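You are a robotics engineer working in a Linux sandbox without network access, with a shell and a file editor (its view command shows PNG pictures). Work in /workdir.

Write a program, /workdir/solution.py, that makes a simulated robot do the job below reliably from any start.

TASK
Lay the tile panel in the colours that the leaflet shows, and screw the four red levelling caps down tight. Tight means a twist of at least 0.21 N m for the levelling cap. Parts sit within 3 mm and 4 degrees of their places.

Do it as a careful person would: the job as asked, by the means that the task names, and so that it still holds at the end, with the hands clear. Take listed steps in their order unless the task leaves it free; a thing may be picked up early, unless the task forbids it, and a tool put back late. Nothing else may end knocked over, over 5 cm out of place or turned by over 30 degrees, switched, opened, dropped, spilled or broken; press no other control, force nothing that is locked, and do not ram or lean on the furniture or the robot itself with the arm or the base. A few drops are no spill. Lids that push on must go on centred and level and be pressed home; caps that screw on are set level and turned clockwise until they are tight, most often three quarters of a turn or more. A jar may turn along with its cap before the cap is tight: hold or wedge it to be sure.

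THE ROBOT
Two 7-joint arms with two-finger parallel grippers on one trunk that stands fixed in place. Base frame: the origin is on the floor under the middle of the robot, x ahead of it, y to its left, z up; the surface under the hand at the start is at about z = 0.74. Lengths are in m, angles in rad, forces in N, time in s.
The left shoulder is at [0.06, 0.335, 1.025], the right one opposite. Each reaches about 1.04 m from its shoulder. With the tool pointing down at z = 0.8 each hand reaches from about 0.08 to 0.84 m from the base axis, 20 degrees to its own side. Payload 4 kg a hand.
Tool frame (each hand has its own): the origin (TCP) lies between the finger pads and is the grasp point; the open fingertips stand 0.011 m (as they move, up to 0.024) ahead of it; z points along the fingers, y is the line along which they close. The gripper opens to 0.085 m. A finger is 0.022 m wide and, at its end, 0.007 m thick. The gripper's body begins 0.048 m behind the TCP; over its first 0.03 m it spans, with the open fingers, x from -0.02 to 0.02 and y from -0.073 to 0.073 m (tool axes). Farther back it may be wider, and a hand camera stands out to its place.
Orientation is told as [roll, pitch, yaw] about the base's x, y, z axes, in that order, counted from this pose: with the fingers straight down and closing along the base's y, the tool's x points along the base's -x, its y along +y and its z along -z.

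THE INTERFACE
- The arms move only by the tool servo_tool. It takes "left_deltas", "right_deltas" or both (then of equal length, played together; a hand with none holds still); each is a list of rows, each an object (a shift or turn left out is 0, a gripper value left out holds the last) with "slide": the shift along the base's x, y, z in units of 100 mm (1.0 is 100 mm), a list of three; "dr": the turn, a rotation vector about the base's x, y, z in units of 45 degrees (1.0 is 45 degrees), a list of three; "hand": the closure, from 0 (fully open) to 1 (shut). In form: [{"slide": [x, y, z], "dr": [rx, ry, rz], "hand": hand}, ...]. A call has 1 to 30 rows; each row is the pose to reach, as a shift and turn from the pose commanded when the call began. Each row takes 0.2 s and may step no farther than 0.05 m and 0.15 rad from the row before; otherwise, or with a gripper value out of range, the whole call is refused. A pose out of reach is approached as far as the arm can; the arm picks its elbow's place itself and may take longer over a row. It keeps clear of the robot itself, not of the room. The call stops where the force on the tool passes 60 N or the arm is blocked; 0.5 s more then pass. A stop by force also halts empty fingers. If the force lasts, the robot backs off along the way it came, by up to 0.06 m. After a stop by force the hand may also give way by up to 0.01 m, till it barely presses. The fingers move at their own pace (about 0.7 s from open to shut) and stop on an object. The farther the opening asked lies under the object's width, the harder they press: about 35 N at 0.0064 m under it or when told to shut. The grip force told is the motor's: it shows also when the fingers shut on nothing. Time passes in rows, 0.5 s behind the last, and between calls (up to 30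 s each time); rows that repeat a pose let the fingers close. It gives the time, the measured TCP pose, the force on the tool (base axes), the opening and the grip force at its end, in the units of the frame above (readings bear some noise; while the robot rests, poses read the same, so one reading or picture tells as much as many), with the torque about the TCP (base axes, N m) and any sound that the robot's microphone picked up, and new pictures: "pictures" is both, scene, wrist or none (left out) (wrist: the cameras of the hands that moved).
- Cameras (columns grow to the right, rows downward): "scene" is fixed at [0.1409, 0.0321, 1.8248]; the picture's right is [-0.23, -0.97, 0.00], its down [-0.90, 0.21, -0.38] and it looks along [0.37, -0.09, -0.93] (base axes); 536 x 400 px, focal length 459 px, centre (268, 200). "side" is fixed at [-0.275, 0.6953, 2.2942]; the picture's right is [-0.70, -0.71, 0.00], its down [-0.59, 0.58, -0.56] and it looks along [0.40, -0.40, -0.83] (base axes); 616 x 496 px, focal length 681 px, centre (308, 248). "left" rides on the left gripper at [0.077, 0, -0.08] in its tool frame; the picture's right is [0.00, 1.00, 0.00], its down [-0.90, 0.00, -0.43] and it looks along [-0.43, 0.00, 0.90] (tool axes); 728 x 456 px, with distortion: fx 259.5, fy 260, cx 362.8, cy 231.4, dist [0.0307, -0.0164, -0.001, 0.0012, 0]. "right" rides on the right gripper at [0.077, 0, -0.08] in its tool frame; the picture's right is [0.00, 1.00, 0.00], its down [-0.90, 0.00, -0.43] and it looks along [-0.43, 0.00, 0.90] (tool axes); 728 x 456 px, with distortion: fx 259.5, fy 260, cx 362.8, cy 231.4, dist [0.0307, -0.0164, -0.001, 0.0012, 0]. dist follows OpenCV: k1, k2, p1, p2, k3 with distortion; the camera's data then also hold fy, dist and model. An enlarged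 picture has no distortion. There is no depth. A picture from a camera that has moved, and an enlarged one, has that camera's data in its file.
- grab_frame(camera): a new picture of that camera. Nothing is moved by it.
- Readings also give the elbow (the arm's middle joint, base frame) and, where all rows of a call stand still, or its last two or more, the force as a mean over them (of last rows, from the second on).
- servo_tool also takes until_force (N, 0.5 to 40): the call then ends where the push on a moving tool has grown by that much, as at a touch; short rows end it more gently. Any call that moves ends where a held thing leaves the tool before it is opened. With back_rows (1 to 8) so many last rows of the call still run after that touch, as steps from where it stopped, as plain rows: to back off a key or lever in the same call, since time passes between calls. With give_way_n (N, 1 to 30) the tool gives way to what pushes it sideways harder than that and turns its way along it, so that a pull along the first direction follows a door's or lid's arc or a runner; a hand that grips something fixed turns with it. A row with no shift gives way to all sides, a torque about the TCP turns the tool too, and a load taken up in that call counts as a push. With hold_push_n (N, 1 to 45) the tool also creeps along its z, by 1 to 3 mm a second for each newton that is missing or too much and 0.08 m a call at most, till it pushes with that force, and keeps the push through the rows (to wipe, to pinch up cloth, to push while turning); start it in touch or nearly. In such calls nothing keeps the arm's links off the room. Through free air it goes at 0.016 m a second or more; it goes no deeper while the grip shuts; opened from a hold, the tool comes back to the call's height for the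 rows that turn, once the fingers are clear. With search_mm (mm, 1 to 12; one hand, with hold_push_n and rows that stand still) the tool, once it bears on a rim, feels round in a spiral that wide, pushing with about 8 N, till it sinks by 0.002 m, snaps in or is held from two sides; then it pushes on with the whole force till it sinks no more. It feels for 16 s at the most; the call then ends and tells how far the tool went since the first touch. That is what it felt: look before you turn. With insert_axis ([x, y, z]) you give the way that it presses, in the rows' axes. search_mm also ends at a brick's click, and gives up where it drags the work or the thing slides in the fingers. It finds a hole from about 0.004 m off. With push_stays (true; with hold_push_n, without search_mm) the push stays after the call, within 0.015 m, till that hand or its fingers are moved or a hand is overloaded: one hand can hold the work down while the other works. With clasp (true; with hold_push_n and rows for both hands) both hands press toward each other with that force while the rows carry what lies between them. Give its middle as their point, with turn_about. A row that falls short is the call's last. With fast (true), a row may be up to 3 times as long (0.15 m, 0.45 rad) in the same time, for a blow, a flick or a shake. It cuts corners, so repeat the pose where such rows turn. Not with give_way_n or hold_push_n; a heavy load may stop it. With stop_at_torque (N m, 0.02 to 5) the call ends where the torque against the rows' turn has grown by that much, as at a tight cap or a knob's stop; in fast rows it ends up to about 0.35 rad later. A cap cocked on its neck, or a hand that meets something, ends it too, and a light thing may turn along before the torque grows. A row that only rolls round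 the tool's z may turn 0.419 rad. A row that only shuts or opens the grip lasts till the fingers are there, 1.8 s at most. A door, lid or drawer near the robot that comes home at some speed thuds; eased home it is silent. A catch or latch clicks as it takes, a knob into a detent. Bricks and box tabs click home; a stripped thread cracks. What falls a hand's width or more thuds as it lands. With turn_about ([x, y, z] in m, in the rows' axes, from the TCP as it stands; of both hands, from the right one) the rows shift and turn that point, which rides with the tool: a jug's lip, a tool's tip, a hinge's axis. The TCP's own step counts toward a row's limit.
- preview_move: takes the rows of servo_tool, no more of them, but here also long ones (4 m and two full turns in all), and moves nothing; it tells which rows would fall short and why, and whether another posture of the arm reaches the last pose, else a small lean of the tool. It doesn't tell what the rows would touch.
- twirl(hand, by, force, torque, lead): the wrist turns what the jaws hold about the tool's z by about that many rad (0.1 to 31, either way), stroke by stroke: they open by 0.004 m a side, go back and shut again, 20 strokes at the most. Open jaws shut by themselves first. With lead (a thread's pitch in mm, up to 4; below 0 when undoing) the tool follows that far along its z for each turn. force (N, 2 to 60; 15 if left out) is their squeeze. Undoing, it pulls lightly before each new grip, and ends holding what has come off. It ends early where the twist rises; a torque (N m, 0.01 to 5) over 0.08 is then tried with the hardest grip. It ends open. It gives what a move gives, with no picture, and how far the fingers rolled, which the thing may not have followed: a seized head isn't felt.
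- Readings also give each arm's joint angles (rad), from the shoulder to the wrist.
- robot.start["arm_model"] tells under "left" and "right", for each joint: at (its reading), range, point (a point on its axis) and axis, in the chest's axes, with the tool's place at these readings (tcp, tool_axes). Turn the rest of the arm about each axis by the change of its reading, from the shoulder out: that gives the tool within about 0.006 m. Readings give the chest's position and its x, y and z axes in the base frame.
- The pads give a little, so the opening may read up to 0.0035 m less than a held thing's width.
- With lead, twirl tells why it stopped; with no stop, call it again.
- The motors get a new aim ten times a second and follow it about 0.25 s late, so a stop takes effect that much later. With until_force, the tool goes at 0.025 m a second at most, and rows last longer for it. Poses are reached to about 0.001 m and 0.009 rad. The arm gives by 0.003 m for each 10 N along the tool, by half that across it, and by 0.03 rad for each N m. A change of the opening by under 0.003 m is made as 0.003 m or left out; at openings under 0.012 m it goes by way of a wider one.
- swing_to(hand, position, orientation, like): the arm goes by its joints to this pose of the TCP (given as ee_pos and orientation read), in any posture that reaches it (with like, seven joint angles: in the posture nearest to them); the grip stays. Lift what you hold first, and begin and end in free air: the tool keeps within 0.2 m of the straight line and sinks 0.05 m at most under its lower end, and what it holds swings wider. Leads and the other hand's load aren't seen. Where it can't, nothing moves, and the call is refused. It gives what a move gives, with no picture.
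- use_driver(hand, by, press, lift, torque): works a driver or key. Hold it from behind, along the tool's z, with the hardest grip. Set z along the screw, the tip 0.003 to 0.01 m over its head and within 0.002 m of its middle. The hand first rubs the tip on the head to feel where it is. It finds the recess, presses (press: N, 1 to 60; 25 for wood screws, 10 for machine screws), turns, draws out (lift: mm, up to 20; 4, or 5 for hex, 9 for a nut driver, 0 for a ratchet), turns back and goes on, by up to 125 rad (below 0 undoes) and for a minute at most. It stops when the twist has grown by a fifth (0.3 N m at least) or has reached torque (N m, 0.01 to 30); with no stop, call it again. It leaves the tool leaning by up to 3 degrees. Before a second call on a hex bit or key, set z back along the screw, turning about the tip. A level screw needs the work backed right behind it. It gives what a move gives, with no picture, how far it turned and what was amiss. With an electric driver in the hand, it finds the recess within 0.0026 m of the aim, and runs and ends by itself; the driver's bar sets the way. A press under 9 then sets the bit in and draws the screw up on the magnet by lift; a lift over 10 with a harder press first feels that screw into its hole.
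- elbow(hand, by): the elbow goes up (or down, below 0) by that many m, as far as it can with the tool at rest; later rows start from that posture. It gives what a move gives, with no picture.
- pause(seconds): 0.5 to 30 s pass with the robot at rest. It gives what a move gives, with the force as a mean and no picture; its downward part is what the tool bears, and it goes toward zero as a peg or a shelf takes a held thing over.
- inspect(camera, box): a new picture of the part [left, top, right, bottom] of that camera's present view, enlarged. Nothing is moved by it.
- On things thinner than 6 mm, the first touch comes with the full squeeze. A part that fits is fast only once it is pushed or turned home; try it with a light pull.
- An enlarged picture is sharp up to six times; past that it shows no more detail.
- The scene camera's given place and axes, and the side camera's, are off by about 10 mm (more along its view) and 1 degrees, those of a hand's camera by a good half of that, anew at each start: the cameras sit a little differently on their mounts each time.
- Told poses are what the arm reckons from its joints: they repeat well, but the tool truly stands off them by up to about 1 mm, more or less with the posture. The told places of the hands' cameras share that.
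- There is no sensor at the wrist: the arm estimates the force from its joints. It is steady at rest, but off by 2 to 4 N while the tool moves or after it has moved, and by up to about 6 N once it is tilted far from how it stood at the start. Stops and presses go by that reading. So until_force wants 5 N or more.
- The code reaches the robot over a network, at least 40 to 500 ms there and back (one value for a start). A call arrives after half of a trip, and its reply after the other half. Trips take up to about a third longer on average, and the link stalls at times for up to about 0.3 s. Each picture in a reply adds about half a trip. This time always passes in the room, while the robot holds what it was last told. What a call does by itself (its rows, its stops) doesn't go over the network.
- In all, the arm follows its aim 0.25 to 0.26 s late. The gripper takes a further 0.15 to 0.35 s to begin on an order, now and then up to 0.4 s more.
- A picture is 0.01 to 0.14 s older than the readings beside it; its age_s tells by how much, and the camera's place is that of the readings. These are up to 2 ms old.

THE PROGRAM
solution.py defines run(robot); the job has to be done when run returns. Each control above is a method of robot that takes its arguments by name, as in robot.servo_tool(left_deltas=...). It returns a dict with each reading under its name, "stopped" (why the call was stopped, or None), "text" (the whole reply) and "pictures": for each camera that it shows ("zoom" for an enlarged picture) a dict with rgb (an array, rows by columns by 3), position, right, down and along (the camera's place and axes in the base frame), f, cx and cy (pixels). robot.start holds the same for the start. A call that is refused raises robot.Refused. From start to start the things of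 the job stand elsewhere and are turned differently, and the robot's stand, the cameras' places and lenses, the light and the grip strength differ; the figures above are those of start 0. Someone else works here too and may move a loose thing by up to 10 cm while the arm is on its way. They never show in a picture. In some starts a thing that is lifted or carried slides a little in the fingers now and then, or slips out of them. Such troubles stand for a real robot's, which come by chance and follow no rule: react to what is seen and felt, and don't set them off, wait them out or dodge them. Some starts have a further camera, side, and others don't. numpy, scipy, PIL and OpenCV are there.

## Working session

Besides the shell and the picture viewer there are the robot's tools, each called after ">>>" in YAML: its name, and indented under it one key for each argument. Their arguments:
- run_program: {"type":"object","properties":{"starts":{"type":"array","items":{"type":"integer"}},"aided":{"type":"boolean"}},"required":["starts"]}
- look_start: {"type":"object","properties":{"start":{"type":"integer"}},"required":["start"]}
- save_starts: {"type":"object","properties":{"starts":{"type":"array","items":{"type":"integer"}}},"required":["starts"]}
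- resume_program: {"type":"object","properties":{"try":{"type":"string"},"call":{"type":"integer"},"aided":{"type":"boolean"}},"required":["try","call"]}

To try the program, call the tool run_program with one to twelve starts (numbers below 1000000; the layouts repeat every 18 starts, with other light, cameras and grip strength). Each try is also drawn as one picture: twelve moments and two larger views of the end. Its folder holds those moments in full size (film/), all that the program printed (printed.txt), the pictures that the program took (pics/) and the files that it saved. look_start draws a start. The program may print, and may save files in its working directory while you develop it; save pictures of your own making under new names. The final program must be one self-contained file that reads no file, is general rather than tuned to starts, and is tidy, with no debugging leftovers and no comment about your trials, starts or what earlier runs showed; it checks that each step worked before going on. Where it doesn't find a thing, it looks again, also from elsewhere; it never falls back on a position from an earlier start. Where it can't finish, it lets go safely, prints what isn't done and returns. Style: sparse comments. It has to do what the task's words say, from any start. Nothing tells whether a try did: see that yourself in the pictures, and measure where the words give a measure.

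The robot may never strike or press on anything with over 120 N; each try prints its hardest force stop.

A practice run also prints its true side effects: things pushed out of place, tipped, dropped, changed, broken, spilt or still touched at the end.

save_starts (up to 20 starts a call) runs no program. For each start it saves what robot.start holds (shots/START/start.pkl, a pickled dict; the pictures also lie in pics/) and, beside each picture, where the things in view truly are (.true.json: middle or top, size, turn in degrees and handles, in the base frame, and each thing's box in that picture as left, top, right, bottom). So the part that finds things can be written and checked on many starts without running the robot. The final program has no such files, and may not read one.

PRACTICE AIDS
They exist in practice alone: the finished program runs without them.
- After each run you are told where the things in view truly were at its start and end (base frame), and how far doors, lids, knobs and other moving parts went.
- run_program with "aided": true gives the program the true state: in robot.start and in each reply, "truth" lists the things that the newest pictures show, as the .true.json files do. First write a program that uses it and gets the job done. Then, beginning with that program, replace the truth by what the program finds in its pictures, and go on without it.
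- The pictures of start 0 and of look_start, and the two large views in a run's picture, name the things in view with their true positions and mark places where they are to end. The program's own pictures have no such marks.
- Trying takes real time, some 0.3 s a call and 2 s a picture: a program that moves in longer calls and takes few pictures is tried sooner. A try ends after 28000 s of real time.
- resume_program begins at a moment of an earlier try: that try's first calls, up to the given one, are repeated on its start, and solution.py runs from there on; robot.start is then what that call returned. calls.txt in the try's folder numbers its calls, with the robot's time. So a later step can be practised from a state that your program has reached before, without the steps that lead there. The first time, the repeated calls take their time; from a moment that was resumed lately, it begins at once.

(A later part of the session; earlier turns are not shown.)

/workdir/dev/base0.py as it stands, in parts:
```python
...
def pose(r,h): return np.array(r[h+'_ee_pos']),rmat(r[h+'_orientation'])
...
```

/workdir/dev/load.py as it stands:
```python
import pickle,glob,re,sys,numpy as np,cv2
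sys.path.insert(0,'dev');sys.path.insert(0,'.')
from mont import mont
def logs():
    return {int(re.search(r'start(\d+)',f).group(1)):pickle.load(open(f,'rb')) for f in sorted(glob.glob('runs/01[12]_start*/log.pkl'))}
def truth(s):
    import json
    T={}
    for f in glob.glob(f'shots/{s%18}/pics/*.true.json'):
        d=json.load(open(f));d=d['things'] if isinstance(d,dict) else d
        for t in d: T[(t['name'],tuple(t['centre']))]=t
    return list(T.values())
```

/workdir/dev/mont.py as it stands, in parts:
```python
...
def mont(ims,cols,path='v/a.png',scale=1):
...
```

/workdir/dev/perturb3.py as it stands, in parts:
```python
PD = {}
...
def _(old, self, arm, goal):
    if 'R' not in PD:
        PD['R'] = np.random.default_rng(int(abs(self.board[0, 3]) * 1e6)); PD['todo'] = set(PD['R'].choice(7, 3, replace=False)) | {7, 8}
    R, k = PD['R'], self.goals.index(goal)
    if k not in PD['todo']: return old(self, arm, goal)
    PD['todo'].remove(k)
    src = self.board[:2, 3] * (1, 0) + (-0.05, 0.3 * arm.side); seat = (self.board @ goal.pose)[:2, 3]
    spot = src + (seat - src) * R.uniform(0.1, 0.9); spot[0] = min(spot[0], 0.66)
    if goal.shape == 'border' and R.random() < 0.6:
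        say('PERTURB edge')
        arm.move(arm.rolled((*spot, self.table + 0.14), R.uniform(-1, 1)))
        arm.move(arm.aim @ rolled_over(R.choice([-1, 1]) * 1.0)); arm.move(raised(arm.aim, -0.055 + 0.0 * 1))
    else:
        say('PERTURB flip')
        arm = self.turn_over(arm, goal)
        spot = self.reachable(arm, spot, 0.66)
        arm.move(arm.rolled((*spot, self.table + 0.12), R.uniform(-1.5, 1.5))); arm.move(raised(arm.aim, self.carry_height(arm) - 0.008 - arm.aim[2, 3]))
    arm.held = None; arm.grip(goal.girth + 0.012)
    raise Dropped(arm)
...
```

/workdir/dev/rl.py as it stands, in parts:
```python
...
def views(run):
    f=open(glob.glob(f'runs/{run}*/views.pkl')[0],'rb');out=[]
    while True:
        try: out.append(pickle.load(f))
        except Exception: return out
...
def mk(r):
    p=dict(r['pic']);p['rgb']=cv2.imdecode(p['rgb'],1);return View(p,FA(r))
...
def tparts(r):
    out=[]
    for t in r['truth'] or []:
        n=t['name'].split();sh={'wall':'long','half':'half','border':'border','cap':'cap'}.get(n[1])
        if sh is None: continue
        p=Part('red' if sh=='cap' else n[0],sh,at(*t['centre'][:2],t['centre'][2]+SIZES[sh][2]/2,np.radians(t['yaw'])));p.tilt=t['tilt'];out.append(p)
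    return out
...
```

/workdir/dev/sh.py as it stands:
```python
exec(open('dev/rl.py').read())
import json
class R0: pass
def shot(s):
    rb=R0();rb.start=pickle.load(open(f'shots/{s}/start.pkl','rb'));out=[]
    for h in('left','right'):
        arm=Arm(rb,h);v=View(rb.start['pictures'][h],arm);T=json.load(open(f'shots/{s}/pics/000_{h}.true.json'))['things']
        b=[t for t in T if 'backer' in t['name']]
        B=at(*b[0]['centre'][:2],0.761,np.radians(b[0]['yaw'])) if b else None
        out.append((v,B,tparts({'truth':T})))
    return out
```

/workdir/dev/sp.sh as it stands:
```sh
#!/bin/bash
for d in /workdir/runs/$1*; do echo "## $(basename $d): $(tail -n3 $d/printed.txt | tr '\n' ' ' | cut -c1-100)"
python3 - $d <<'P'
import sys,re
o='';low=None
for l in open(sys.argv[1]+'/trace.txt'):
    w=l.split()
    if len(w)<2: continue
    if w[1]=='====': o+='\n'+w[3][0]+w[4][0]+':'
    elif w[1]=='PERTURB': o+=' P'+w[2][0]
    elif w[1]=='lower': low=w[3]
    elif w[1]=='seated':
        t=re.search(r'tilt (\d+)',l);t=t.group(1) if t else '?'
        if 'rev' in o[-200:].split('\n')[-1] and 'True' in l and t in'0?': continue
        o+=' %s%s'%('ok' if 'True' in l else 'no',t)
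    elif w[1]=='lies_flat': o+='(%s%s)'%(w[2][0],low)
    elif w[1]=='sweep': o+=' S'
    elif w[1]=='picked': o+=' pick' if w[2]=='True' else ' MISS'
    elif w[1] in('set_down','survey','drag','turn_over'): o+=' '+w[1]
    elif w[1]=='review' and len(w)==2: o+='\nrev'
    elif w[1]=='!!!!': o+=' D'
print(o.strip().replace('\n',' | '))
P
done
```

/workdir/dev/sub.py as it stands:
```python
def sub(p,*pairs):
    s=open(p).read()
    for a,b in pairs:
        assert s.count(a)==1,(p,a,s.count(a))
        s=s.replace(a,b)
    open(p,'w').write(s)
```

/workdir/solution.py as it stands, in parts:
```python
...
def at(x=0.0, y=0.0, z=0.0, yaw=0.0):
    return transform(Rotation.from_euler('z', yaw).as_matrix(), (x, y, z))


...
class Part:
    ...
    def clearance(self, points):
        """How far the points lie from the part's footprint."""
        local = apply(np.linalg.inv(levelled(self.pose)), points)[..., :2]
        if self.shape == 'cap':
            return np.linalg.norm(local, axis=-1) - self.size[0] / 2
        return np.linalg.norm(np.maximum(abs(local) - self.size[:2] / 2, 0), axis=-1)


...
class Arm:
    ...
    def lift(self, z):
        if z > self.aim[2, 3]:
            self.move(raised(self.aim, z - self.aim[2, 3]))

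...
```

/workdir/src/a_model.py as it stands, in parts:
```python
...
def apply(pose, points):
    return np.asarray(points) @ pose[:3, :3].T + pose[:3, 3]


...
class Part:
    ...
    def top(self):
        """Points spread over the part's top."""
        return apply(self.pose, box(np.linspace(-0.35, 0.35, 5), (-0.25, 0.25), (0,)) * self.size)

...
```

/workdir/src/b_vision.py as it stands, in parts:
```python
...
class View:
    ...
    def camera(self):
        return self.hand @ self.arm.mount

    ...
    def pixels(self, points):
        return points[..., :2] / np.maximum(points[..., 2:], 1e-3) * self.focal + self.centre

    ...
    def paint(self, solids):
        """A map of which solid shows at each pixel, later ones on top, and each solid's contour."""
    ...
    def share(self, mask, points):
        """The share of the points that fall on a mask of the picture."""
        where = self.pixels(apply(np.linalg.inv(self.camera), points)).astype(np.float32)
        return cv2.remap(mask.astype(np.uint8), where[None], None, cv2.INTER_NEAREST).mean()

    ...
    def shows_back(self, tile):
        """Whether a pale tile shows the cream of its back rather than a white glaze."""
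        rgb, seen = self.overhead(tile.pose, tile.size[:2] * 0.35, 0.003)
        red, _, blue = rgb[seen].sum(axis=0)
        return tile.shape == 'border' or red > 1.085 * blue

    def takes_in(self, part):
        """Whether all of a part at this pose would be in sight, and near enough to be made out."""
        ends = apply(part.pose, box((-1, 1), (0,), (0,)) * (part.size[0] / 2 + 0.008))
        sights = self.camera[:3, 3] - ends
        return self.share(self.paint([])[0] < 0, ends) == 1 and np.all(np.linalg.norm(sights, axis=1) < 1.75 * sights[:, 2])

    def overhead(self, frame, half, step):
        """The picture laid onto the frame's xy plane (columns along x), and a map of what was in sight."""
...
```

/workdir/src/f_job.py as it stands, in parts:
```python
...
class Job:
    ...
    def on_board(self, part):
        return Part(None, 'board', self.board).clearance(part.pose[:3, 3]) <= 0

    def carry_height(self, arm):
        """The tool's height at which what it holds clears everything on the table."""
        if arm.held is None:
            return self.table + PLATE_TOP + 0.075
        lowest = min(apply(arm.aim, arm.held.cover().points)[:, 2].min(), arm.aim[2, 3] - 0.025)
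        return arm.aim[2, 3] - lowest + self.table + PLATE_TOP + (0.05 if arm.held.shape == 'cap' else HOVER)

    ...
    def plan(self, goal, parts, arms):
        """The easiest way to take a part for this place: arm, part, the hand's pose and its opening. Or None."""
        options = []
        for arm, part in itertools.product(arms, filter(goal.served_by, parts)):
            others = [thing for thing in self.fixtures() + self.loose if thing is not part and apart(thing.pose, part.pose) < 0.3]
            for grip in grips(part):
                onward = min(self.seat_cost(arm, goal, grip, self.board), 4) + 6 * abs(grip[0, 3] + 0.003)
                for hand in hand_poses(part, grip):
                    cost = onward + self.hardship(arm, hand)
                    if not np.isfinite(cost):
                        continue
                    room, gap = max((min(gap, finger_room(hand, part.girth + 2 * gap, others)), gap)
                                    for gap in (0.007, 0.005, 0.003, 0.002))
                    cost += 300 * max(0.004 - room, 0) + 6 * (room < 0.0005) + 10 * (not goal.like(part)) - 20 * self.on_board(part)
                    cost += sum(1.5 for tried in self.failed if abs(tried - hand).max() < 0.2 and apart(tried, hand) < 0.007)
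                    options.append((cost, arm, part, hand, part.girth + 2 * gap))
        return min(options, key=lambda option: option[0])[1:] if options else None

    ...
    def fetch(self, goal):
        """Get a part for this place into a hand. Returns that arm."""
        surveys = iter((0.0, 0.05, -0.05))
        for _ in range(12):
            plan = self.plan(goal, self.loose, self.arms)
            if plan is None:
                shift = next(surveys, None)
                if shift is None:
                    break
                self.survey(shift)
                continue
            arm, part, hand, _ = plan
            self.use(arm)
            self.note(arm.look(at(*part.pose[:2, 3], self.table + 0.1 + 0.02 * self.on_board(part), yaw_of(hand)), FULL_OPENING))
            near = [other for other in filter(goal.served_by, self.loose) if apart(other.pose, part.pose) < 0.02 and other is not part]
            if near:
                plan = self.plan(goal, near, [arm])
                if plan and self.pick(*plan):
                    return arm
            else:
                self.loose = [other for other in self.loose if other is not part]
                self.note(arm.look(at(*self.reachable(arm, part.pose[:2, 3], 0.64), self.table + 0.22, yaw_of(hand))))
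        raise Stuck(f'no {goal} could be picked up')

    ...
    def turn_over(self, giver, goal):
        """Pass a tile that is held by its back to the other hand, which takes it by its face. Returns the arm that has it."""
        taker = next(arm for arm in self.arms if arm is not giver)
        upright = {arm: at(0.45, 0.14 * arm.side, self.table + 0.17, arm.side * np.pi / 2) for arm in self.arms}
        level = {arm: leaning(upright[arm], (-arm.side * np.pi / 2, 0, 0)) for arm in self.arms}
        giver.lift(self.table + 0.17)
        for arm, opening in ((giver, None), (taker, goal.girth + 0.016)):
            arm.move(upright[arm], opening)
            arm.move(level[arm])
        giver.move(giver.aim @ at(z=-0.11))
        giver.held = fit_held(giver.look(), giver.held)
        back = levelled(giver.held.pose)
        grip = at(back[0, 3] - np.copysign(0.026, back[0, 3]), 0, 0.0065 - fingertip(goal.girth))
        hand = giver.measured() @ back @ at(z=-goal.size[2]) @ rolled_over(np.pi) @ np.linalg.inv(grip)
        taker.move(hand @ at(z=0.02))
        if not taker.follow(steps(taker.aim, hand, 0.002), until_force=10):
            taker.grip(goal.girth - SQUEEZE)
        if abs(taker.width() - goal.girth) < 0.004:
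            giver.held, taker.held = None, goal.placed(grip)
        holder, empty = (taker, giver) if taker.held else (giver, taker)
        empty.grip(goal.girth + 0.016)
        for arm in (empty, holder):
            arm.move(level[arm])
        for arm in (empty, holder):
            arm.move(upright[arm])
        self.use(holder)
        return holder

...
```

>>> run_program:
  starts: [2031,2003,2011,227,2066,2060]
  aided: true

```text
start 2031: the program ran to its end; ended at 546 s after 243 calls; force stops 0; side effects: none; picture: runs/033_start2031/film.png
truly, at the start (base frame, m): tile backer board middle [0.664, 0.075, 0.763], turned 9.0 degrees; green wall tile middle [0.617, 0.41, 0.755], turned -103.0 degrees; white wall tile middle [0.757, 0.378, 0.755], turned -103.0 degrees; white half tile middle [0.574, -0.358, 0.755], turned -104.0 degrees; yellow wall tile middle [0.528, -0.187, 0.755], turned 76.0 degrees; green half tile middle [0.62, -0.195, 0.755], turned 167.0 degrees; white wall tile middle [0.527, 0.447, 0.755], turned -72.0 degrees; green wall tile middle [0.687, 0.394, 0.755], turned -103.0 degrees; blue border tile middle [0.664, -0.281, 0.755], turned -102.0 degrees; blue border tile middle [0.71, -0.291, 0.755], turned -102.0 degrees; levelling cap middle [0.78, -0.232, 0.761], turned -102.0 degrees; levelling cap middle [0.77, -0.279, 0.761], turned -102.0 degrees; levelling cap middle [0.76, -0.326, 0.761], turned -102.0 degrees; levelling cap middle [0.62, -0.293, 0.761], turned -16.0 degrees; small tile board middle [0.647, -0.278, 0.744], turned -102.0 degrees
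truly, at the end (base frame, m): tile backer board middle [0.607, 0.064, 0.763], turned 5.0 degrees; green wall tile middle [0.54, -0.001, 0.767], turned 5.0 degrees; white wall tile middle [0.684, 0.013, 0.767], turned -174.0 degrees; white half tile middle [0.499, 0.045, 0.767], turned -175.0 degrees; yellow wall tile middle [0.607, 0.055, 0.767], turned -175.0 degrees; green half tile middle [0.499, 0.137, 0.788], turned -106.0 degrees; white wall tile middle [0.527, 0.447, 0.755], turned -72.0 degrees; green wall tile middle [0.495, 0.189, 0.763], turned 87.0 degrees; blue border tile middle [0.664, -0.281, 0.755], turned -102.0 degrees; blue border tile middle [0.71, -0.291, 0.755], turned -102.0 degrees; levelling cap middle [0.78, -0.232, 0.761], turned -102.0 degrees; levelling cap middle [0.77, -0.279, 0.761], turned -102.0 degrees; levelling cap middle [0.76, -0.326, 0.761], turned -102.0 degrees; levelling cap middle [0.62, -0.293, 0.761], turned -16.0 degrees; long tile board middle [0.652, 0.402, 0.744], turned -103.0 degrees; small tile board middle [0.648, -0.278, 0.744], turned -102.0 degrees
Stuck no green half tile could be picked up
clock 546 real 680 views 61 drops 2

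start 2003: the program ran to its end; ended at 677 s after 368 calls; force stops 0; side effects: none; picture: runs/033_start2003/film.png
truly, at the start (base frame, m): tile backer board middle [0.579, 0.069, 0.763], turned 174.0 degrees; green wall tile middle [0.559, 0.312, 0.755], turned 106.0 degrees; white wall tile middle [0.686, 0.418, 0.755], turned -77.0 degrees; white half tile middle [0.556, -0.343, 0.755], turned -64.0 degrees; yellow wall tile middle [0.463, -0.324, 0.755], turned -70.0 degrees; green half tile middle [0.543, -0.213, 0.755], turned -84.0 degrees; white wall tile middle [0.476, 0.368, 0.755], turned -77.0 degrees; green wall tile middle [0.625, 0.416, 0.755], turned -78.0 degrees; blue border tile middle [0.607, -0.255, 0.755], turned -84.0 degrees; blue border tile middle [0.662, -0.333, 0.755], turned -88.0 degrees; levelling cap middle [0.702, -0.173, 0.761], turned -84.0 degrees; levelling cap middle [0.707, -0.221, 0.761], turned -84.0 degrees; levelling cap middle [0.712, -0.268, 0.761], turned -84.0 degrees; levelling cap middle [0.728, -0.329, 0.761], turned 140.0 degrees; small tile board middle [0.59, -0.256, 0.744], turned -84.0 degrees; long tile board middle [0.581, 0.393, 0.744], turned -77.0 degrees
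truly, at the end (base frame, m): tile backer board middle [0.579, 0.069, 0.763], turned 174.0 degrees; green wall tile middle [0.657, 0.119, 0.767], turned 173.0 degrees; white wall tile middle [0.493, -0.109, 0.746], turned 0.0 degrees; white half tile middle [0.556, -0.343, 0.755], turned -64.0 degrees; yellow wall tile middle [0.463, -0.324, 0.755], turned -70.0 degrees; green half tile middle [0.543, -0.213, 0.755], turned -84.0 degrees; white wall tile middle [0.509, 0.206, 0.766], turned -134.0 degrees; green wall tile middle [0.625, 0.416, 0.755], turned -78.0 degrees; blue border tile middle [0.607, -0.255, 0.755], turned -84.0 degrees; blue border tile middle [0.662, -0.333, 0.755], turned -88.0 degrees; levelling cap middle [0.702, -0.173, 0.761], turned -84.0 degrees; levelling cap middle [0.707, -0.221, 0.761], turned -84.0 degrees; levelling cap middle [0.712, -0.268, 0.761], turned -84.0 degrees; levelling cap middle [0.728, -0.329, 0.761], turned 140.0 degrees; long tile board middle [0.581, 0.393, 0.744], turned -77.0 degrees; small tile board middle [0.59, -0.256, 0.744], turned -84.0 degrees
Stuck the white long tile would not go into its place
clock 677 real 913 views 70 drops 1

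start 2011: the program ran to its end; ended at 661 s after 280 calls; force stops 0; side effects: trial tile broken; picture: runs/033_start2011/film.png
truly, at the start (base frame, m): tile backer board middle [0.64, 0.102, 0.763], turned 70.0 degrees; green wall tile middle [0.575, 0.42, 0.755], turned -87.0 degrees; white wall tile middle [0.741, 0.393, 0.755], turned 83.0 degrees; white half tile middle [0.589, -0.26, 0.755], turned -87.0 degrees; yellow wall tile middle [0.515, -0.216, 0.755], turned -87.0 degrees; green half tile middle [0.584, -0.164, 0.755], turned -87.0 degrees; white wall tile middle [0.503, 0.416, 0.755], turned -87.0 degrees; green wall tile middle [0.665, 0.405, 0.755], turned 97.0 degrees; blue border tile middle [0.646, -0.208, 0.755], turned -87.0 degrees; blue border tile middle [0.693, -0.206, 0.755], turned -87.0 degrees; levelling cap middle [0.745, -0.131, 0.761], turned -87.0 degrees; levelling cap middle [0.748, -0.179, 0.761], turned -87.0 degrees; levelling cap middle [0.751, -0.227, 0.761], turned -87.0 degrees; levelling cap middle [0.753, -0.274, 0.761], turned -87.0 degrees; long tile board middle [0.611, 0.422, 0.744], turned -87.0 degrees; small tile board middle [0.629, -0.209, 0.744], turned -87.0 degrees
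truly, at the end (base frame, m): tile backer board middle [0.64, 0.102, 0.763], turned 70.0 degrees; green wall tile middle [0.49, 0.207, 0.746], turned 75.0 degrees; white wall tile middle [0.741, 0.393, 0.755], turned 83.0 degrees; white half tile middle [0.611, -0.003, 0.767], turned 69.0 degrees; yellow wall tile middle [0.647, 0.099, 0.767], turned -109.0 degrees; green half tile middle [16.695, -6.847, -59.999], turned -146.0 degrees; white wall tile middle [0.719, 0.151, 0.767], turned -110.0 degrees; green wall tile middle [0.67, 0.014, 0.767], turned 70.0 degrees; blue border tile middle [0.646, -0.208, 0.755], turned -87.0 degrees; blue border tile middle [0.693, -0.206, 0.755], turned -87.0 degrees; levelling cap middle [0.745, -0.131, 0.761], turned -87.0 degrees; levelling cap middle [0.748, -0.179, 0.761], turned -87.0 degrees; levelling cap middle [0.751, -0.227, 0.761], turned -87.0 degrees; levelling cap middle [0.753, -0.274, 0.761], turned -87.0 degrees; long tile board middle [0.611, 0.422, 0.744], turned -87.0 degrees
truly, parts that move: work light switch turns from -10 (shut) to 10 (open) degrees: -10 at the start, -10 to -10 on the way, -10 at the end
Stuck no green half tile could be picked up
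clock 661 real 815 views 65 drops 5

start 227: the program ran to its end; ended at 779 s after 349 calls; force stops 0; side effects: none; picture: runs/033_start227/film.png
truly, at the start (base frame, m): tile backer board middle [0.603, -0.075, 0.763], turned -6.0 degrees; green wall tile middle [0.559, 0.314, 0.755], turned -98.0 degrees; white wall tile middle [0.696, 0.26, 0.755], turned -103.0 degrees; white half tile middle [0.555, -0.414, 0.755], turned -92.0 degrees; yellow wall tile middle [0.46, -0.409, 0.755], turned -84.0 degrees; green half tile middle [0.559, -0.318, 0.755], turned -92.0 degrees; white wall tile middle [0.488, 0.324, 0.755], turned -98.0 degrees; green wall tile middle [0.631, 0.304, 0.755], turned -98.0 degrees; blue border tile middle [0.609, -0.458, 0.755], turned -98.0 degrees; blue border tile middle [0.664, -0.37, 0.755], turned -92.0 degrees; levelling cap middle [0.72, -0.282, 0.761], turned 93.0 degrees; levelling cap middle [0.721, -0.348, 0.761], turned -92.0 degrees; levelling cap middle [0.613, -0.329, 0.761], turned 100.0 degrees; levelling cap middle [0.717, -0.444, 0.761], turned -92.0 degrees; small tile board middle [0.6, -0.368, 0.744], turned -92.0 degrees; long tile board middle [0.595, 0.309, 0.744], turned -98.0 degrees
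truly, at the end (base frame, m): tile backer board middle [0.603, -0.075, 0.763], turned -6.0 degrees; green wall tile middle [0.508, -0.026, 0.773], turned -96.0 degrees; white wall tile middle [0.696, 0.26, 0.755], turned -103.0 degrees; white half tile middle [0.498, -0.063, 0.784], turned 1.0 degrees; yellow wall tile middle [0.46, -0.409, 0.755], turned -84.0 degrees; green half tile middle [0.559, -0.318, 0.755], turned -92.0 degrees; white wall tile middle [0.67, -0.14, 0.767], turned 175.0 degrees; green wall tile middle [0.525, -0.126, 0.767], turned 175.0 degrees; blue border tile middle [0.609, -0.458, 0.755], turned -98.0 degrees; blue border tile middle [0.664, -0.37, 0.755], turned -92.0 degrees; levelling cap middle [0.72, -0.282, 0.761], turned 93.0 degrees; levelling cap middle [0.721, -0.348, 0.761], turned -92.0 degrees; levelling cap middle [0.613, -0.329, 0.761], turned 100.0 degrees; levelling cap middle [0.717, -0.444, 0.761], turned -92.0 degrees; small tile board middle [0.6, -0.368, 0.744], turned -92.0 degrees; long tile board middle [0.595, 0.309, 0.744], turned -98.0 degrees
Stuck no white half tile could be picked up
clock 779 real 1009 views 92 drops 5

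start 2066: the program ran to its end; ended at 478 s after 218 calls; force stops 0; side effects: none; picture: runs/033_start2066/film.png
truly, at the start (base frame, m): tile backer board middle [0.607, 0.061, 0.763], turned -88.0 degrees; green wall tile middle [0.609, 0.37, 0.755], turned -87.0 degrees; white wall tile middle [0.774, 0.37, 0.755], turned 103.0 degrees; white half tile middle [0.597, -0.337, 0.755], turned -89.0 degrees; yellow wall tile middle [0.525, -0.29, 0.755], turned -89.0 degrees; green half tile middle [0.596, -0.241, 0.755], turned -89.0 degrees; white wall tile middle [0.506, 0.432, 0.755], turned -93.0 degrees; green wall tile middle [0.681, 0.374, 0.755], turned -87.0 degrees; blue border tile middle [0.657, -0.289, 0.755], turned -89.0 degrees; blue border tile middle [0.704, -0.288, 0.755], turned -89.0 degrees; levelling cap middle [0.759, -0.216, 0.761], turned -89.0 degrees; levelling cap middle [0.76, -0.264, 0.761], turned -89.0 degrees; levelling cap middle [0.76, -0.312, 0.761], turned -89.0 degrees; levelling cap middle [0.76, -0.36, 0.761], turned -89.0 degrees; small tile board middle [0.64, -0.289, 0.744], turned -89.0 degrees; long tile board middle [0.645, 0.372, 0.744], turned -87.0 degrees
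truly, at the end (base frame, m): tile backer board middle [0.607, 0.061, 0.763], turned -88.0 degrees; green wall tile middle [0.547, 0.131, 0.767], turned -88.0 degrees; white wall tile middle [0.774, 0.37, 0.755], turned 103.0 degrees; white half tile middle [0.575, -0.07, 0.779], turned 90.0 degrees; yellow wall tile middle [0.525, -0.29, 0.755], turned -89.0 degrees; green half tile middle [0.596, -0.241, 0.755], turned -89.0 degrees; white wall tile middle [0.552, -0.014, 0.767], turned 92.0 degrees; green wall tile middle [0.681, 0.374, 0.755], turned -87.0 degrees; blue border tile middle [0.657, -0.289, 0.755], turned -89.0 degrees; blue border tile middle [0.704, -0.288, 0.755], turned -89.0 degrees; levelling cap middle [0.759, -0.216, 0.761], turned -89.0 degrees; levelling cap middle [0.76, -0.264, 0.761], turned -89.0 degrees; levelling cap middle [0.76, -0.312, 0.761], turned -89.0 degrees; levelling cap middle [0.76, -0.36, 0.761], turned -89.0 degrees; long tile board middle [0.645, 0.372, 0.744], turned -87.0 degrees; small tile board middle [0.64, -0.289, 0.744], turned -89.0 degrees
Stuck no white half tile could be picked up
clock 478 real 617 views 58 drops 2

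start 2060: the program ran to its end; ended at 1285 s after 638 calls; force stops 0; side effects: none; picture: runs/033_start2060/film.png
truly, at the start (base frame, m): tile backer board middle [0.479, -0.01, 0.763], turned -168.0 degrees; green wall tile middle [0.488, 0.34, 0.755], turned -67.0 degrees; white wall tile middle [0.621, 0.396, 0.755], turned -67.0 degrees; white half tile middle [0.447, -0.335, 0.755], turned -85.0 degrees; yellow wall tile middle [0.371, -0.293, 0.755], turned -85.0 degrees; green half tile middle [0.438, -0.239, 0.755], turned -85.0 degrees; white wall tile middle [0.397, 0.347, 0.755], turned -74.0 degrees; green wall tile middle [0.555, 0.368, 0.755], turned -67.0 degrees; blue border tile middle [0.502, -0.281, 0.755], turned -85.0 degrees; blue border tile middle [0.549, -0.277, 0.755], turned -85.0 degrees; levelling cap middle [0.598, -0.2, 0.761], turned -85.0 degrees; levelling cap middle [0.603, -0.248, 0.761], turned -85.0 degrees; levelling cap middle [0.607, -0.296, 0.761], turned -85.0 degrees; levelling cap middle [0.606, -0.366, 0.761], turned 147.0 degrees; small tile board middle [0.485, -0.283, 0.744], turned -85.0 degrees; long tile board middle [0.521, 0.354, 0.744], turned -67.0 degrees
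truly, at the end (base frame, m): tile backer board middle [0.479, -0.01, 0.763], turned -168.0 degrees; green wall tile middle [0.538, 0.061, 0.767], turned 12.0 degrees; white wall tile middle [0.558, -0.037, 0.767], turned -168.0 degrees; white half tile middle [0.584, 0.02, 0.767], turned -168.0 degrees; yellow wall tile middle [0.477, -0.002, 0.767], turned 12.0 degrees; green half tile middle [0.371, -0.024, 0.767], turned 11.0 degrees; white wall tile middle [0.396, 0.032, 0.767], turned 12.0 degrees; green wall tile middle [0.416, 0.194, 0.752], turned 128.0 degrees; blue border tile middle [0.502, -0.281, 0.755], turned -85.0 degrees; blue border tile middle [0.549, -0.277, 0.755], turned -85.0 degrees; levelling cap middle [0.598, -0.2, 0.761], turned -85.0 degrees; levelling cap middle [0.602, -0.248, 0.761], turned -85.0 degrees; levelling cap middle [0.607, -0.296, 0.761], turned -85.0 degrees; levelling cap middle [0.606, -0.366, 0.761], turned 147.0 degrees; long tile board middle [0.521, 0.355, 0.744], turned -67.0 degrees; small tile board middle [0.485, -0.283, 0.744], turned -85.0 degrees
Stuck no green long tile could be picked up
clock 1285 real 1690 views 133 drops 3
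```

```bash
cd /workdir && dev/sp.sh 033; for s in 2011 2031; do echo "### $s"; sed -n '/PERTURB/,$p' runs/033_start$s/trace.txt | grep -vE "overlook|  board True|lower ends|touch|held" | cut -c1-170 | awk '/====/{n++} {print}' | grep -B14 -A8 "DROPPED" | tail -42; done
```

```text
## 033_start2003: Stuck the white long tile would not go into its place clock 677 real 913 views 70 drops 1 
gl: pick ok0(T2.5) | wl: pick Pf turn_over D no? no? pick set_down pick set_down pick set_down pick set_down pick set_down pick set_down pick set_down pick set_down pick set_down
## 033_start2011: Stuck no green half tile could be picked up clock 661 real 815 views 65 drops 5 
gl: pick Pf turn_over D pick turn_over set_down D pick ok0(T3.2) | wl: pick ok0(T3.7) | wh: pick Pf turn_over D no170 S ok180(T3.9) | yl: pick ok0(T3.7) | gh: pick Pf turn_over D pick turn_over D survey survey survey
## 033_start2031: Stuck no green half tile could be picked up clock 546 real 680 views 61 drops 2 
gl: pick Pf turn_over D pick ok0(T2.6) | wl: pick ok0(T2.9) | wh: pick ok0(T2.4) | yl: pick ok0(T3.0) | gh: pick Pf turn_over D survey survey survey
## 033_start2060: Stuck no green long tile could be picked up clock 1285 real 1690 views 133 drops 3 
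gl: pick Pf turn_over D pick ok0(T3.0) | wl: pick Pf turn_over D MISS MISS pick set_down pick set_down pick set_down pick set_down pick set_down pick set_down pick set_down pick ok0(T2.9) | wh: pick ok0(T2.6) | yl: pick Pf turn_over D pick turn_over set_down pick ok0(T2.8) | gh: pick ok0(T2.9) | wl: survey pick ok180(T2.6) | gl: survey survey survey
## 033_start2066: Stuck no white half tile could be picked up clock 478 real 617 views 58 drops 2 
gl: pick ok0(T2.9) | wl: pick Pf turn_over D pick turn_over set_down pick ok0(T2.4) | wh: pick Pf turn_over D survey survey survey
## 033_start227: Stuck no white half tile could be picked up clock 779 real 1009 views 92 drops 5 
gl: pick Pf turn_over D pick D no? no? pick ok0(T2.4) | wl: pick ok0(T2.9) | wh: pick Pf turn_over D pick set_down pick set_down pick set_down D pick set_down pick D no163 S no163 no163 no163 no163 no163
### 2011
 384.3 !!!! DROPPED [0.6050 -0.0377 0.8177 y1.649 t0.004] w 0.0573
 385.4  view 34 settle left [0.6041 -0.0377 0.8355 y1.649 t0.004] q7 0.78 res [-0.4 -0.   0.2] call 164
 385.4   seated white half tile False [-14.8   1.2   5.2 164.2  72.9 280.4] 0.87 TRUE [-16.5   1.8   5.8] tilt 170
 385.4 sweep
 399.3  view 35 settle left [0.6097 -0.0021 0.8585 y1.225 t0.003] q7 1.21 res [-0.4  0.2 -0.4] call 171
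 399.3   seated white half tile True [  0.4   0.   -0.    0.    0.  -16.7] 0.97 TRUE [-0.3 -0.7  0.9] tilt 180
 406.7   lies_flat True
 406.7 ==== install yellow long tile [ 0.     -0.0075] call 175
 409.0  view 36 fetch left [0.5132 -0.2150 0.8389 y1.623 t0.002] q7 0.59 res [-0.4  0.2 -0.3] call 177
--
 421.6   picked True w 0.0448
 425.3  view 38 hover left [0.6544 0.1186 0.8269 y1.232 t0.003] q7 1.38 res [ 0.2 -0.2  0.1] call 185
 435.0  view 39 settle left [0.6536 0.1192 0.8351 y1.227 t0.004] q7 1.39 res [-0.1  0.1 -0.1] call 190
 435.0   seated yellow long tile True [-0.2  0.2  0.   0.  -0.   2.6] 0.98 TRUE [-0.9 -0.6  0.7] tilt 0
 442.1   lies_flat True
 442.1 ==== install green half tile [ 0.10875 -0.0075 ] call 194
 444.9  view 40 fetch left [0.5787 -0.1669 0.8392 y1.608 t0.022] q7 0.72 res [-0.5  0.1 -0.1] call 196
 444.9   sees g h 0.584 -0.163 0.760 t0 q0.99; b b 0.693 -0.205 0.760 t0 q0.89; b b 0.646 -0.207 0.760 t0 q0.89; r c 0.750 -0.226 0.773 t0 q0.73; r c 0.748 -0.178 0.773 t
 444.9 pick left green half tile [0.5838 -0.1633 0.7603 y1.627 t0.000] grip [-10.   -0.  -16.8] open 0.059 stretch 0.718
 460.3  view 41 pick left [0.5832 -0.1534 0.8265 y1.625 t0.000] q7 0.72 res [-0.  -0.1 -0.4] call 202
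 460.3   picked True w 0.0448
 460.3 PERTURB flip
 460.3 turn_over
 477.2  view 42 turn_over left [0.4496 0.0299 0.9094 y1.573 t1.571] q7 2.39 res [-0.3 -0.1 -0. ] call 209
 506.0 !!!! DROPPED [0.5325 0.1259 0.8178 y2.826 t0.002] w 0.0573
 509.5  view 43 install right [0.5324 0.1259 0.9387 y2.826 t0.002] q7 -0.99 res [-0.  -0.1 -0.4] call 224
 509.5   sees c l 0.489 0.207 0.751 t0 q0.86; c h 0.515 0.131 0.768 t7 q0.82
 520.6  view 44 fetch left [0.5155 0.1309 0.8393 y2.836 t0.003] q7 -0.15 res [ 0.1 -0.2  0. ] call 227
 520.6   sees c h 0.514 0.133 0.769 t13 q0.87
 520.6 pick left cream half tile [0.5137 0.1326 0.7694 y2.843 t0.222] grip [  0.   -0.  -16.8] open 0.059 stretch 0.430
 531.8  view 45 pick left [0.5103 0.1343 0.8341 y2.844 t0.222] q7 -0.20 res [ 0.1  0.4 -0.2] call 233
 531.8   picked True w 0.0448
 531.8 turn_over
 535.9 !!!! DROPPED [0.4699 0.1370 0.9096 y1.987 t0.073] w 0.0365
 537.1    call servo_tool left None {'heard': 'crash'} F [-0. -0.  1.] w 0.0848
 537.1  view 46 install left [0.4699 0.1373 0.9390 y1.986 t0.004] q7 0.58 res [ 0.   0.2 -0.2] call 237
 537.1   sees c l 0.490 0.207 0.751 t0 q1.00
 537.1 survey
 564.8   sees w l 0.738 0.394 0.761 t7 q0.86
 564.8   sees w l 0.493 0.221 0.751 t0 q0.69
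 564.8   sees w l 0.490 0.207 0.751 t0 q0.98
 564.8   sees 
### 2031
 155.4 PERTURB flip
 155.4 turn_over
 172.8  view 21 turn_over left [0.4499 0.0299 0.9099 y1.574 t1.571] q7 2.90 res [-0.2 -0.1 -0.3] call 73
 197.9 !!!! DROPPED [0.4937 0.1622 0.8185 y-1.632 t0.003] w 0.0573
 200.4  view 22 install right [0.4938 0.1622 0.9407 y-1.632 t0.004] q7 0.50 res [-0.   0.   0.3] call 88
 200.4   sees w l 0.496 0.190 0.770 t13 q0.87
 211.5  view 23 fetch left [0.6173 0.4096 0.8397 y1.344 t0.002] q7 1.93 res [ 0.4 -0.5 -0.5] call 91
 211.5   sees g l 0.617 0.410 0.761 t0 q0.98; w l 0.757 0.378 0.761 t0 q0.97; w l 0.527 0.447 0.761 t0 q0.94
 211.5 pick left green long tile [0.6169 0.4100 0.7614 y1.346 t0.000] grip [ -0.    0.  -16.8] open 0.059 stretch 0.565
 222.7  view 24 pick left [0.6171 0.4103 0.8285 y1.346 t0.002] q7 1.94 res [ 0.2  0.2 -0.1] call 97
 222.7   picked True w 0.0449
 227.0  view 25 hover left [0.5412 -0.0004 0.8280 y-3.049 t0.004] q7 -0.39 res [-0.  -0.3 -0.4] call 99
--
 338.0  view 37 hover left [0.5884 0.0532 0.8297 y-3.053 t0.007] q7 -0.28 res [ 0.  -0.2  0.7] call 158
 348.7  view 38 settle left [0.5879 0.0540 0.8365 y-3.045 t0.005] q7 -0.29 res [ 0.3 -0.3  0.1] call 163
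 348.7   seated yellow long tile True [ 0.3 -0.4  0.   0.   0.  -0.4] 0.96 TRUE [-0.2 -0.7 -0.5] tilt 0
 354.6   lies_flat True
 354.6 ==== install green half tile [ 0.10875 -0.0075 ] call 167
 357.0  view 39 fetch left [0.6189 -0.1950 0.8400 y2.910 t0.164] q7 -0.45 res [-0.4 -0.  -0.3] call 169
 357.0   sees g h 0.620 -0.194 0.761 t0 q0.90; b b 0.710 -0.290 0.761 t0 q0.99; b b 0.664 -0.281 0.761 t0 q0.97; r c 0.620 -0.292 0.774 t0 q0.84
 357.0 pick left green half tile [0.6205 -0.1944 0.7614 y2.906 t0.000] grip [-10.    0.  -16.8] open 0.059 stretch 0.765
 367.5  view 40 pick left [0.6110 -0.1917 0.8292 y2.906 t0.137] q7 -0.45 res [ 0.2  0.3 -0.4] call 175
 367.5   picked True w 0.0453
 367.5 PERTURB flip
 367.5 turn_over
 386.2  view 41 turn_over left [0.4501 0.0300 0.9098 y1.570 t1.571] q7 2.98 res [-0.1 -0.1 -0.5] call 182
 405.1    call servo_tool left None {'left hand out of reach, approached as far as the arm can': 'row 17 (row 17: joint 6, 7 at its end (1 is at the shoulder); short by 0
 428.8 !!!! DROPPED [0.5060 0.1514 0.8186 y-1.827 t0.000] w 0.0573
 431.3  view 42 install right [0.5062 0.1504 0.9414 y-1.827 t0.002] q7 0.46 res [ 0.1 -0.6  0.8] call 199
 431.3   sees w l 0.495 0.190 0.769 t12 q0.60
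 431.3 survey
 457.5   sees w l 0.527 0.447 0.761 t0 q0.96
 457.5   sees w l 0.527 0.449 0.761 t0 q0.89
 457.5   sees 
 457.5   sees r c 0.620 -0.294 0.774 t0 q0.92; r c 0.760 -0.327 0.774 t0 q0.91
 457.5   sees b b 0.669 -0.285 0.752 t0 q0.91; b b 0.711 -0.292 0.761 t0 q0.90; r c 0.620 -0.295 0.774 t0 q0.92; r c 0.761 -0.328 0.774 t0 q0.91; r c 0.777 -0.285 0.765 t
```

```bash
cd /workdir && cat > dev/t1.py <<'E'
exec(open('dev/rl.py').read())
ims=[]
def col(v,p):
    rgb,seen=v.overhead(p.pose,p.size[:2]*0.35,0.003);c=rgb[seen].mean(0);return c.mean(),np.log(c[0]/c[2])
for d in sorted(glob.glob('runs/033*')):
    A={0:[],1:[]};k=0
    for r in views(d[5:])[14:]:
        if not r['truth'] or r['who'] in('turn_over','hover','pick'): continue
        P=[p for p in tparts(r) if p.shape!='cap' and (p.tilt>150 or p.colour=='white' and p.tilt<20) and p.pose[2,3]<0.8]
        if not P: continue
        v=mk(r)
        for p in P:
            if v.takes_in(p) and v.share(v.paint([])[0]<0,p.top())==1:
                A[int(p.tilt>90)].append(col(v,p))
                if p.tilt>90 and r['who'] in('install','fetch') and k<4:
                    k+=1;w=v.pixels(apply(np.linalg.inv(v.camera),p.pose[:3,3][None]))[0];h=int(0.12*260/np.linalg.norm(v.camera[:3,3]-p.pose[:3,3]))
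                    ims.append(cv2.resize(cv2.getRectSubPix(v.rgb.clip(0,255).astype('u1'),(2*h,2*h),tuple(w)),(240,240),interpolation=cv2.INTER_CUBIC))
    for k in A: print(d[5:],['white','cream'][k],len(A[k]),*np.percentile(A[k],[0,10,50,90,100],axis=0).T.round(2))
mont(ims,6)
E
python3 dev/t1.py; sed -n '/PERTURB/,$p' runs/033_start2003/trace.txt | grep -vE "  board True|touch|held" | cut -c1-190 | sed -n 8,36p
```

```text
033_start2003 white 10 [202.13 203.39 211.99 221.37 228.32] [-0.08 -0.08 -0.08 -0.06 -0.  ]
033_start2003 cream 3 [216.29 216.71 218.41 233.81 237.65] [0.01 0.01 0.02 0.03 0.03]
033_start2011 white 14 [214.   245.42 245.6  245.61 245.62] [0.   0.   0.   0.   0.04]
033_start2011 cream 20 [193.94 201.01 230.69 240.3  241.67] [0.05 0.07 0.14 0.18 0.19]
033_start2031 white 25 [211.87 223.01 234.64 247.75 247.83] [-0.05 -0.04 -0.03 -0.   -0.  ]
033_start2031 cream 15 [192.87 197.47 212.1  227.21 247.8 ] [0.   0.05 0.09 0.1  0.1 ]
033_start2060 white 40 [216.55 219.81 227.42 242.5  245.51] [-0.07 -0.06 -0.04 -0.01 -0.  ]
033_start2060 cream 52 [185.48 189.53 202.17 213.07 226.53] [0.06 0.07 0.1  0.14 0.16]
033_start2066 white 23 [186.24 192.04 219.12 227.24 243.5 ] [0.   0.02 0.04 0.05 0.05]
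033_start2066 cream 15 [169.53 172.3  192.01 217.08 235.58] [0.08 0.13 0.17 0.18 0.19]
033_start227 white 7 [197.39 205.16 230.27 243.87 243.93] [-0.12 -0.1  -0.04 -0.02 -0.02]
033_start227 cream 35 [210.69 221.49 245.67 245.71 245.72] [-0.07 -0.05 -0.    0.02  0.05]
 196.6   seated white long tile False [-6.9  3.1  0.   0.  -0.  -6.8] 0.24 
 199.6  view 24 install right [0.4894 0.1659 0.9401 y-2.203 t0.003] q7 -0.02 res [-0.1  0.2 -0.2] call 86
 199.6   sees w l 0.505 0.191 0.776 t20 q0.79
 210.2  view 25 fetch left [0.6852 0.4173 0.8406 y1.794 t0.002] q7 1.56 res [0.  0.  0.2] call 89
 210.2   sees g l 0.625 0.416 0.761 t0 q0.91; w l 0.686 0.418 0.761 t0 q0.98
 210.2 pick left white long tile [0.6862 0.4176 0.7613 y1.803 t0.000] grip [  0.    0.  -16.8] open 0.051 stretch 0.635
 217.1   lower ends 0.5 mm above
 220.3  view 26 pick left [0.6866 0.4171 0.8290 y1.805 t0.004] q7 1.54 res [ 0.3 -0.4  0.3] call 95
 220.3   picked True w 0.0448
 223.6  view 27 hover left [0.5131 0.1351 0.8285 y3.028 t0.002] q7 0.05 res [-0.1  0.1 -0.2] call 97
 230.1   lower ends 19.9 mm above
 232.2  view 28 hover left [0.5129 0.1358 0.8283 y3.037 t0.005] q7 0.04 res [-0.2  0.5 -0.1] call 103
 238.4   lower ends 19.8 mm above
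 240.5  view 29 hover left [0.5132 0.1352 0.8287 y3.030 t0.000] q7 0.04 res [ 0.1 -0.1  0.2] call 109
 247.0   lower ends 19.6 mm above
 248.1 set_down
 256.5   lower ends 2.8 mm above
 261.3  view 30 fetch left [0.4936 -0.1081 0.8397 y-3.140 t0.003] q7 -0.54 res [ 0.4 -0.1 -0.5] call 120
 261.3   sees g h 0.543 -0.212 0.761 t0 q0.94; w l 0.494 -0.108 0.752 t0 q0.97
 261.3 pick left white long tile [0.4937 -0.1084 0.7523 y-3.141 t0.000] grip [ -0.    0.  -16.8] open 0.059 stretch 0.623
 269.7   lower ends -0.1 mm above
 272.9  view 31 pick left [0.4936 -0.1087 0.8280 y-3.140 t0.003] q7 -0.54 res [-0.1 -0.2 -0.2] call 126
 272.9   picked True w 0.0448
 275.6  view 32 hover left [0.5131 0.1352 0.8279 y3.035 t0.007] q7 0.01 res [-0.1  0.3 -0.2] call 128
 282.0   lower ends 20.2 mm above
 284.1  view 33 hover left [0.5131 0.1345 0.8276 y3.026 t0.005] q7 0.02 res [-0.1 -0.4 -0.3] call 134
 290.6   lower ends 20.4 mm above
 292.7  view 34 hover left [0.5131 0.1356 0.8283 y3.033 t0.003] q7 0.01 res [-0.1  0.4  0.3] call 140
 299.1   lower ends 19.9 mm above
```

View /workdir/v/a.png

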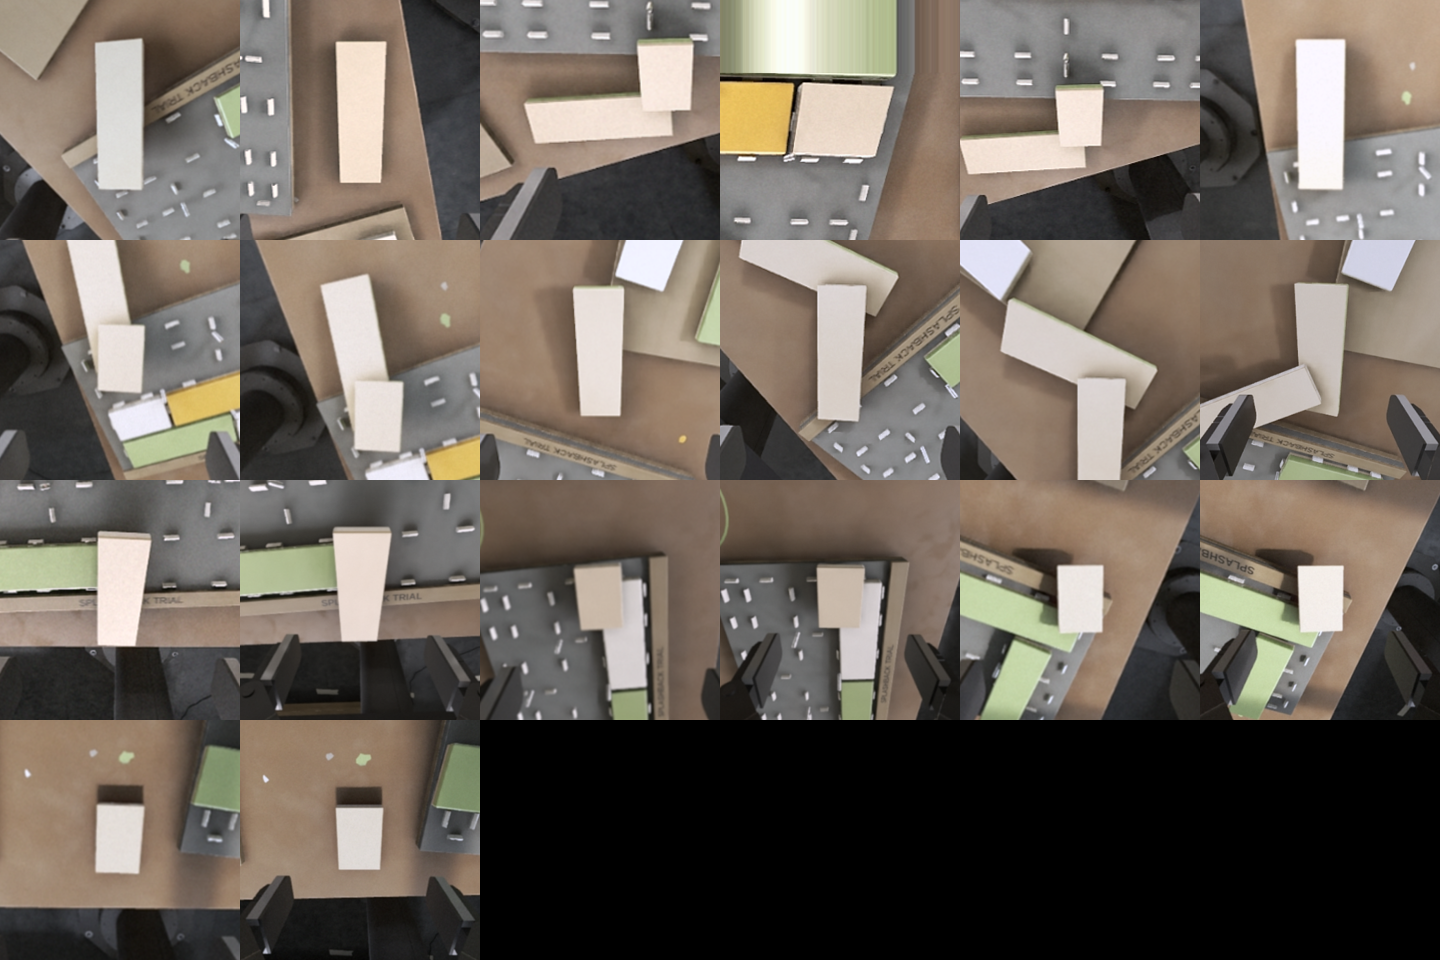

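```bash
cd /workdir && cat > dev/t1.py <<'E'
exec(open('dev/sh.py').read())
out=[]
for s in range(2000,2080):
    for v,B,P in shot(s):
        if B is None: continue
        v.arm.cast=np.float32((1,1,1))
        rgb,seen=v.overhead(B,(0.1,0.06),0.002)
        if seen.mean()<0.3: continue
        c=np.median(rgb[seen],0);v.arm.cast=np.float32(c/c.mean())
        for p in P:
            if p.colour=='white' and v.takes_in(p) and v.share(v.paint([])[0]<0,p.top())==1:
                rgb,seen=v.overhead(p.pose,p.size[:2]*0.2,0.003);c=np.median(rgb[seen],0);out.append((round(float(np.log(c[0]/c[2])),3),s,v.arm.name[0],round(float(c.mean()))))
out.sort();print(len(out),out[:3],out[-10:])
E
python3 dev/t1.py
```

```text
204 [(-0.082, 2003, 'l', 208), (-0.08, 2061, 'l', 211), (-0.075, 2028, 'r', 222)] [(0.038, 2079, 'l', 140), (0.042, 2016, 'l', 230), (0.043, 2043, 'l', 158), (0.046, 2000, 'l', 205), (0.046, 2044, 'r', 211), (0.047, 2016, 'r', 208), (0.048, 2016, 'l', 209), (0.048, 2056, 'r', 216), (0.05, 2000, 'r', 207), (0.055, 2000, 'l', 203)]
```

```bash
cd /workdir && python3 - <<'E'
exec(open('dev/sub.py').read())
sub('src/b_vision.py',("red > 1.085 * blue","red > 1.075 * blue"))
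sub('src/f_job.py',
("    def carry_height(self, arm):\n",'''    def in_the_way(self, part):
        return Part(None, 'board', self.board).clearance(part.top()).min() < 0.005

    def carry_height(self, arm):
'''),
("- 20 * self.on_board(part)","- 20 * self.in_the_way(part)"),
("self.table + 0.1 + 0.02 * self.on_board(part)","self.table + 0.1 + 0.02 * self.in_the_way(part)"),
("at(0.45, 0.14 * arm.side, self.table + 0.17, arm.side * np.pi / 2)","at(0.45, 0.14 * arm.side, self.table + 0.15, np.pi)"),
("        giver.lift(self.table + 0.17)\n","        giver.lift(self.table + 0.11)\n"))
sub('dev/perturb3.py',("set(PD['R'].choice(7, 3, replace=False)) | {7, 8}","set(PD['R'].choice([2, 3, 4, 5, 6], 1)) | {7, 8}"))
E
./build.sh && cat dev/perturb3.py >> solution.py
```

```text
1604 solution.py
```

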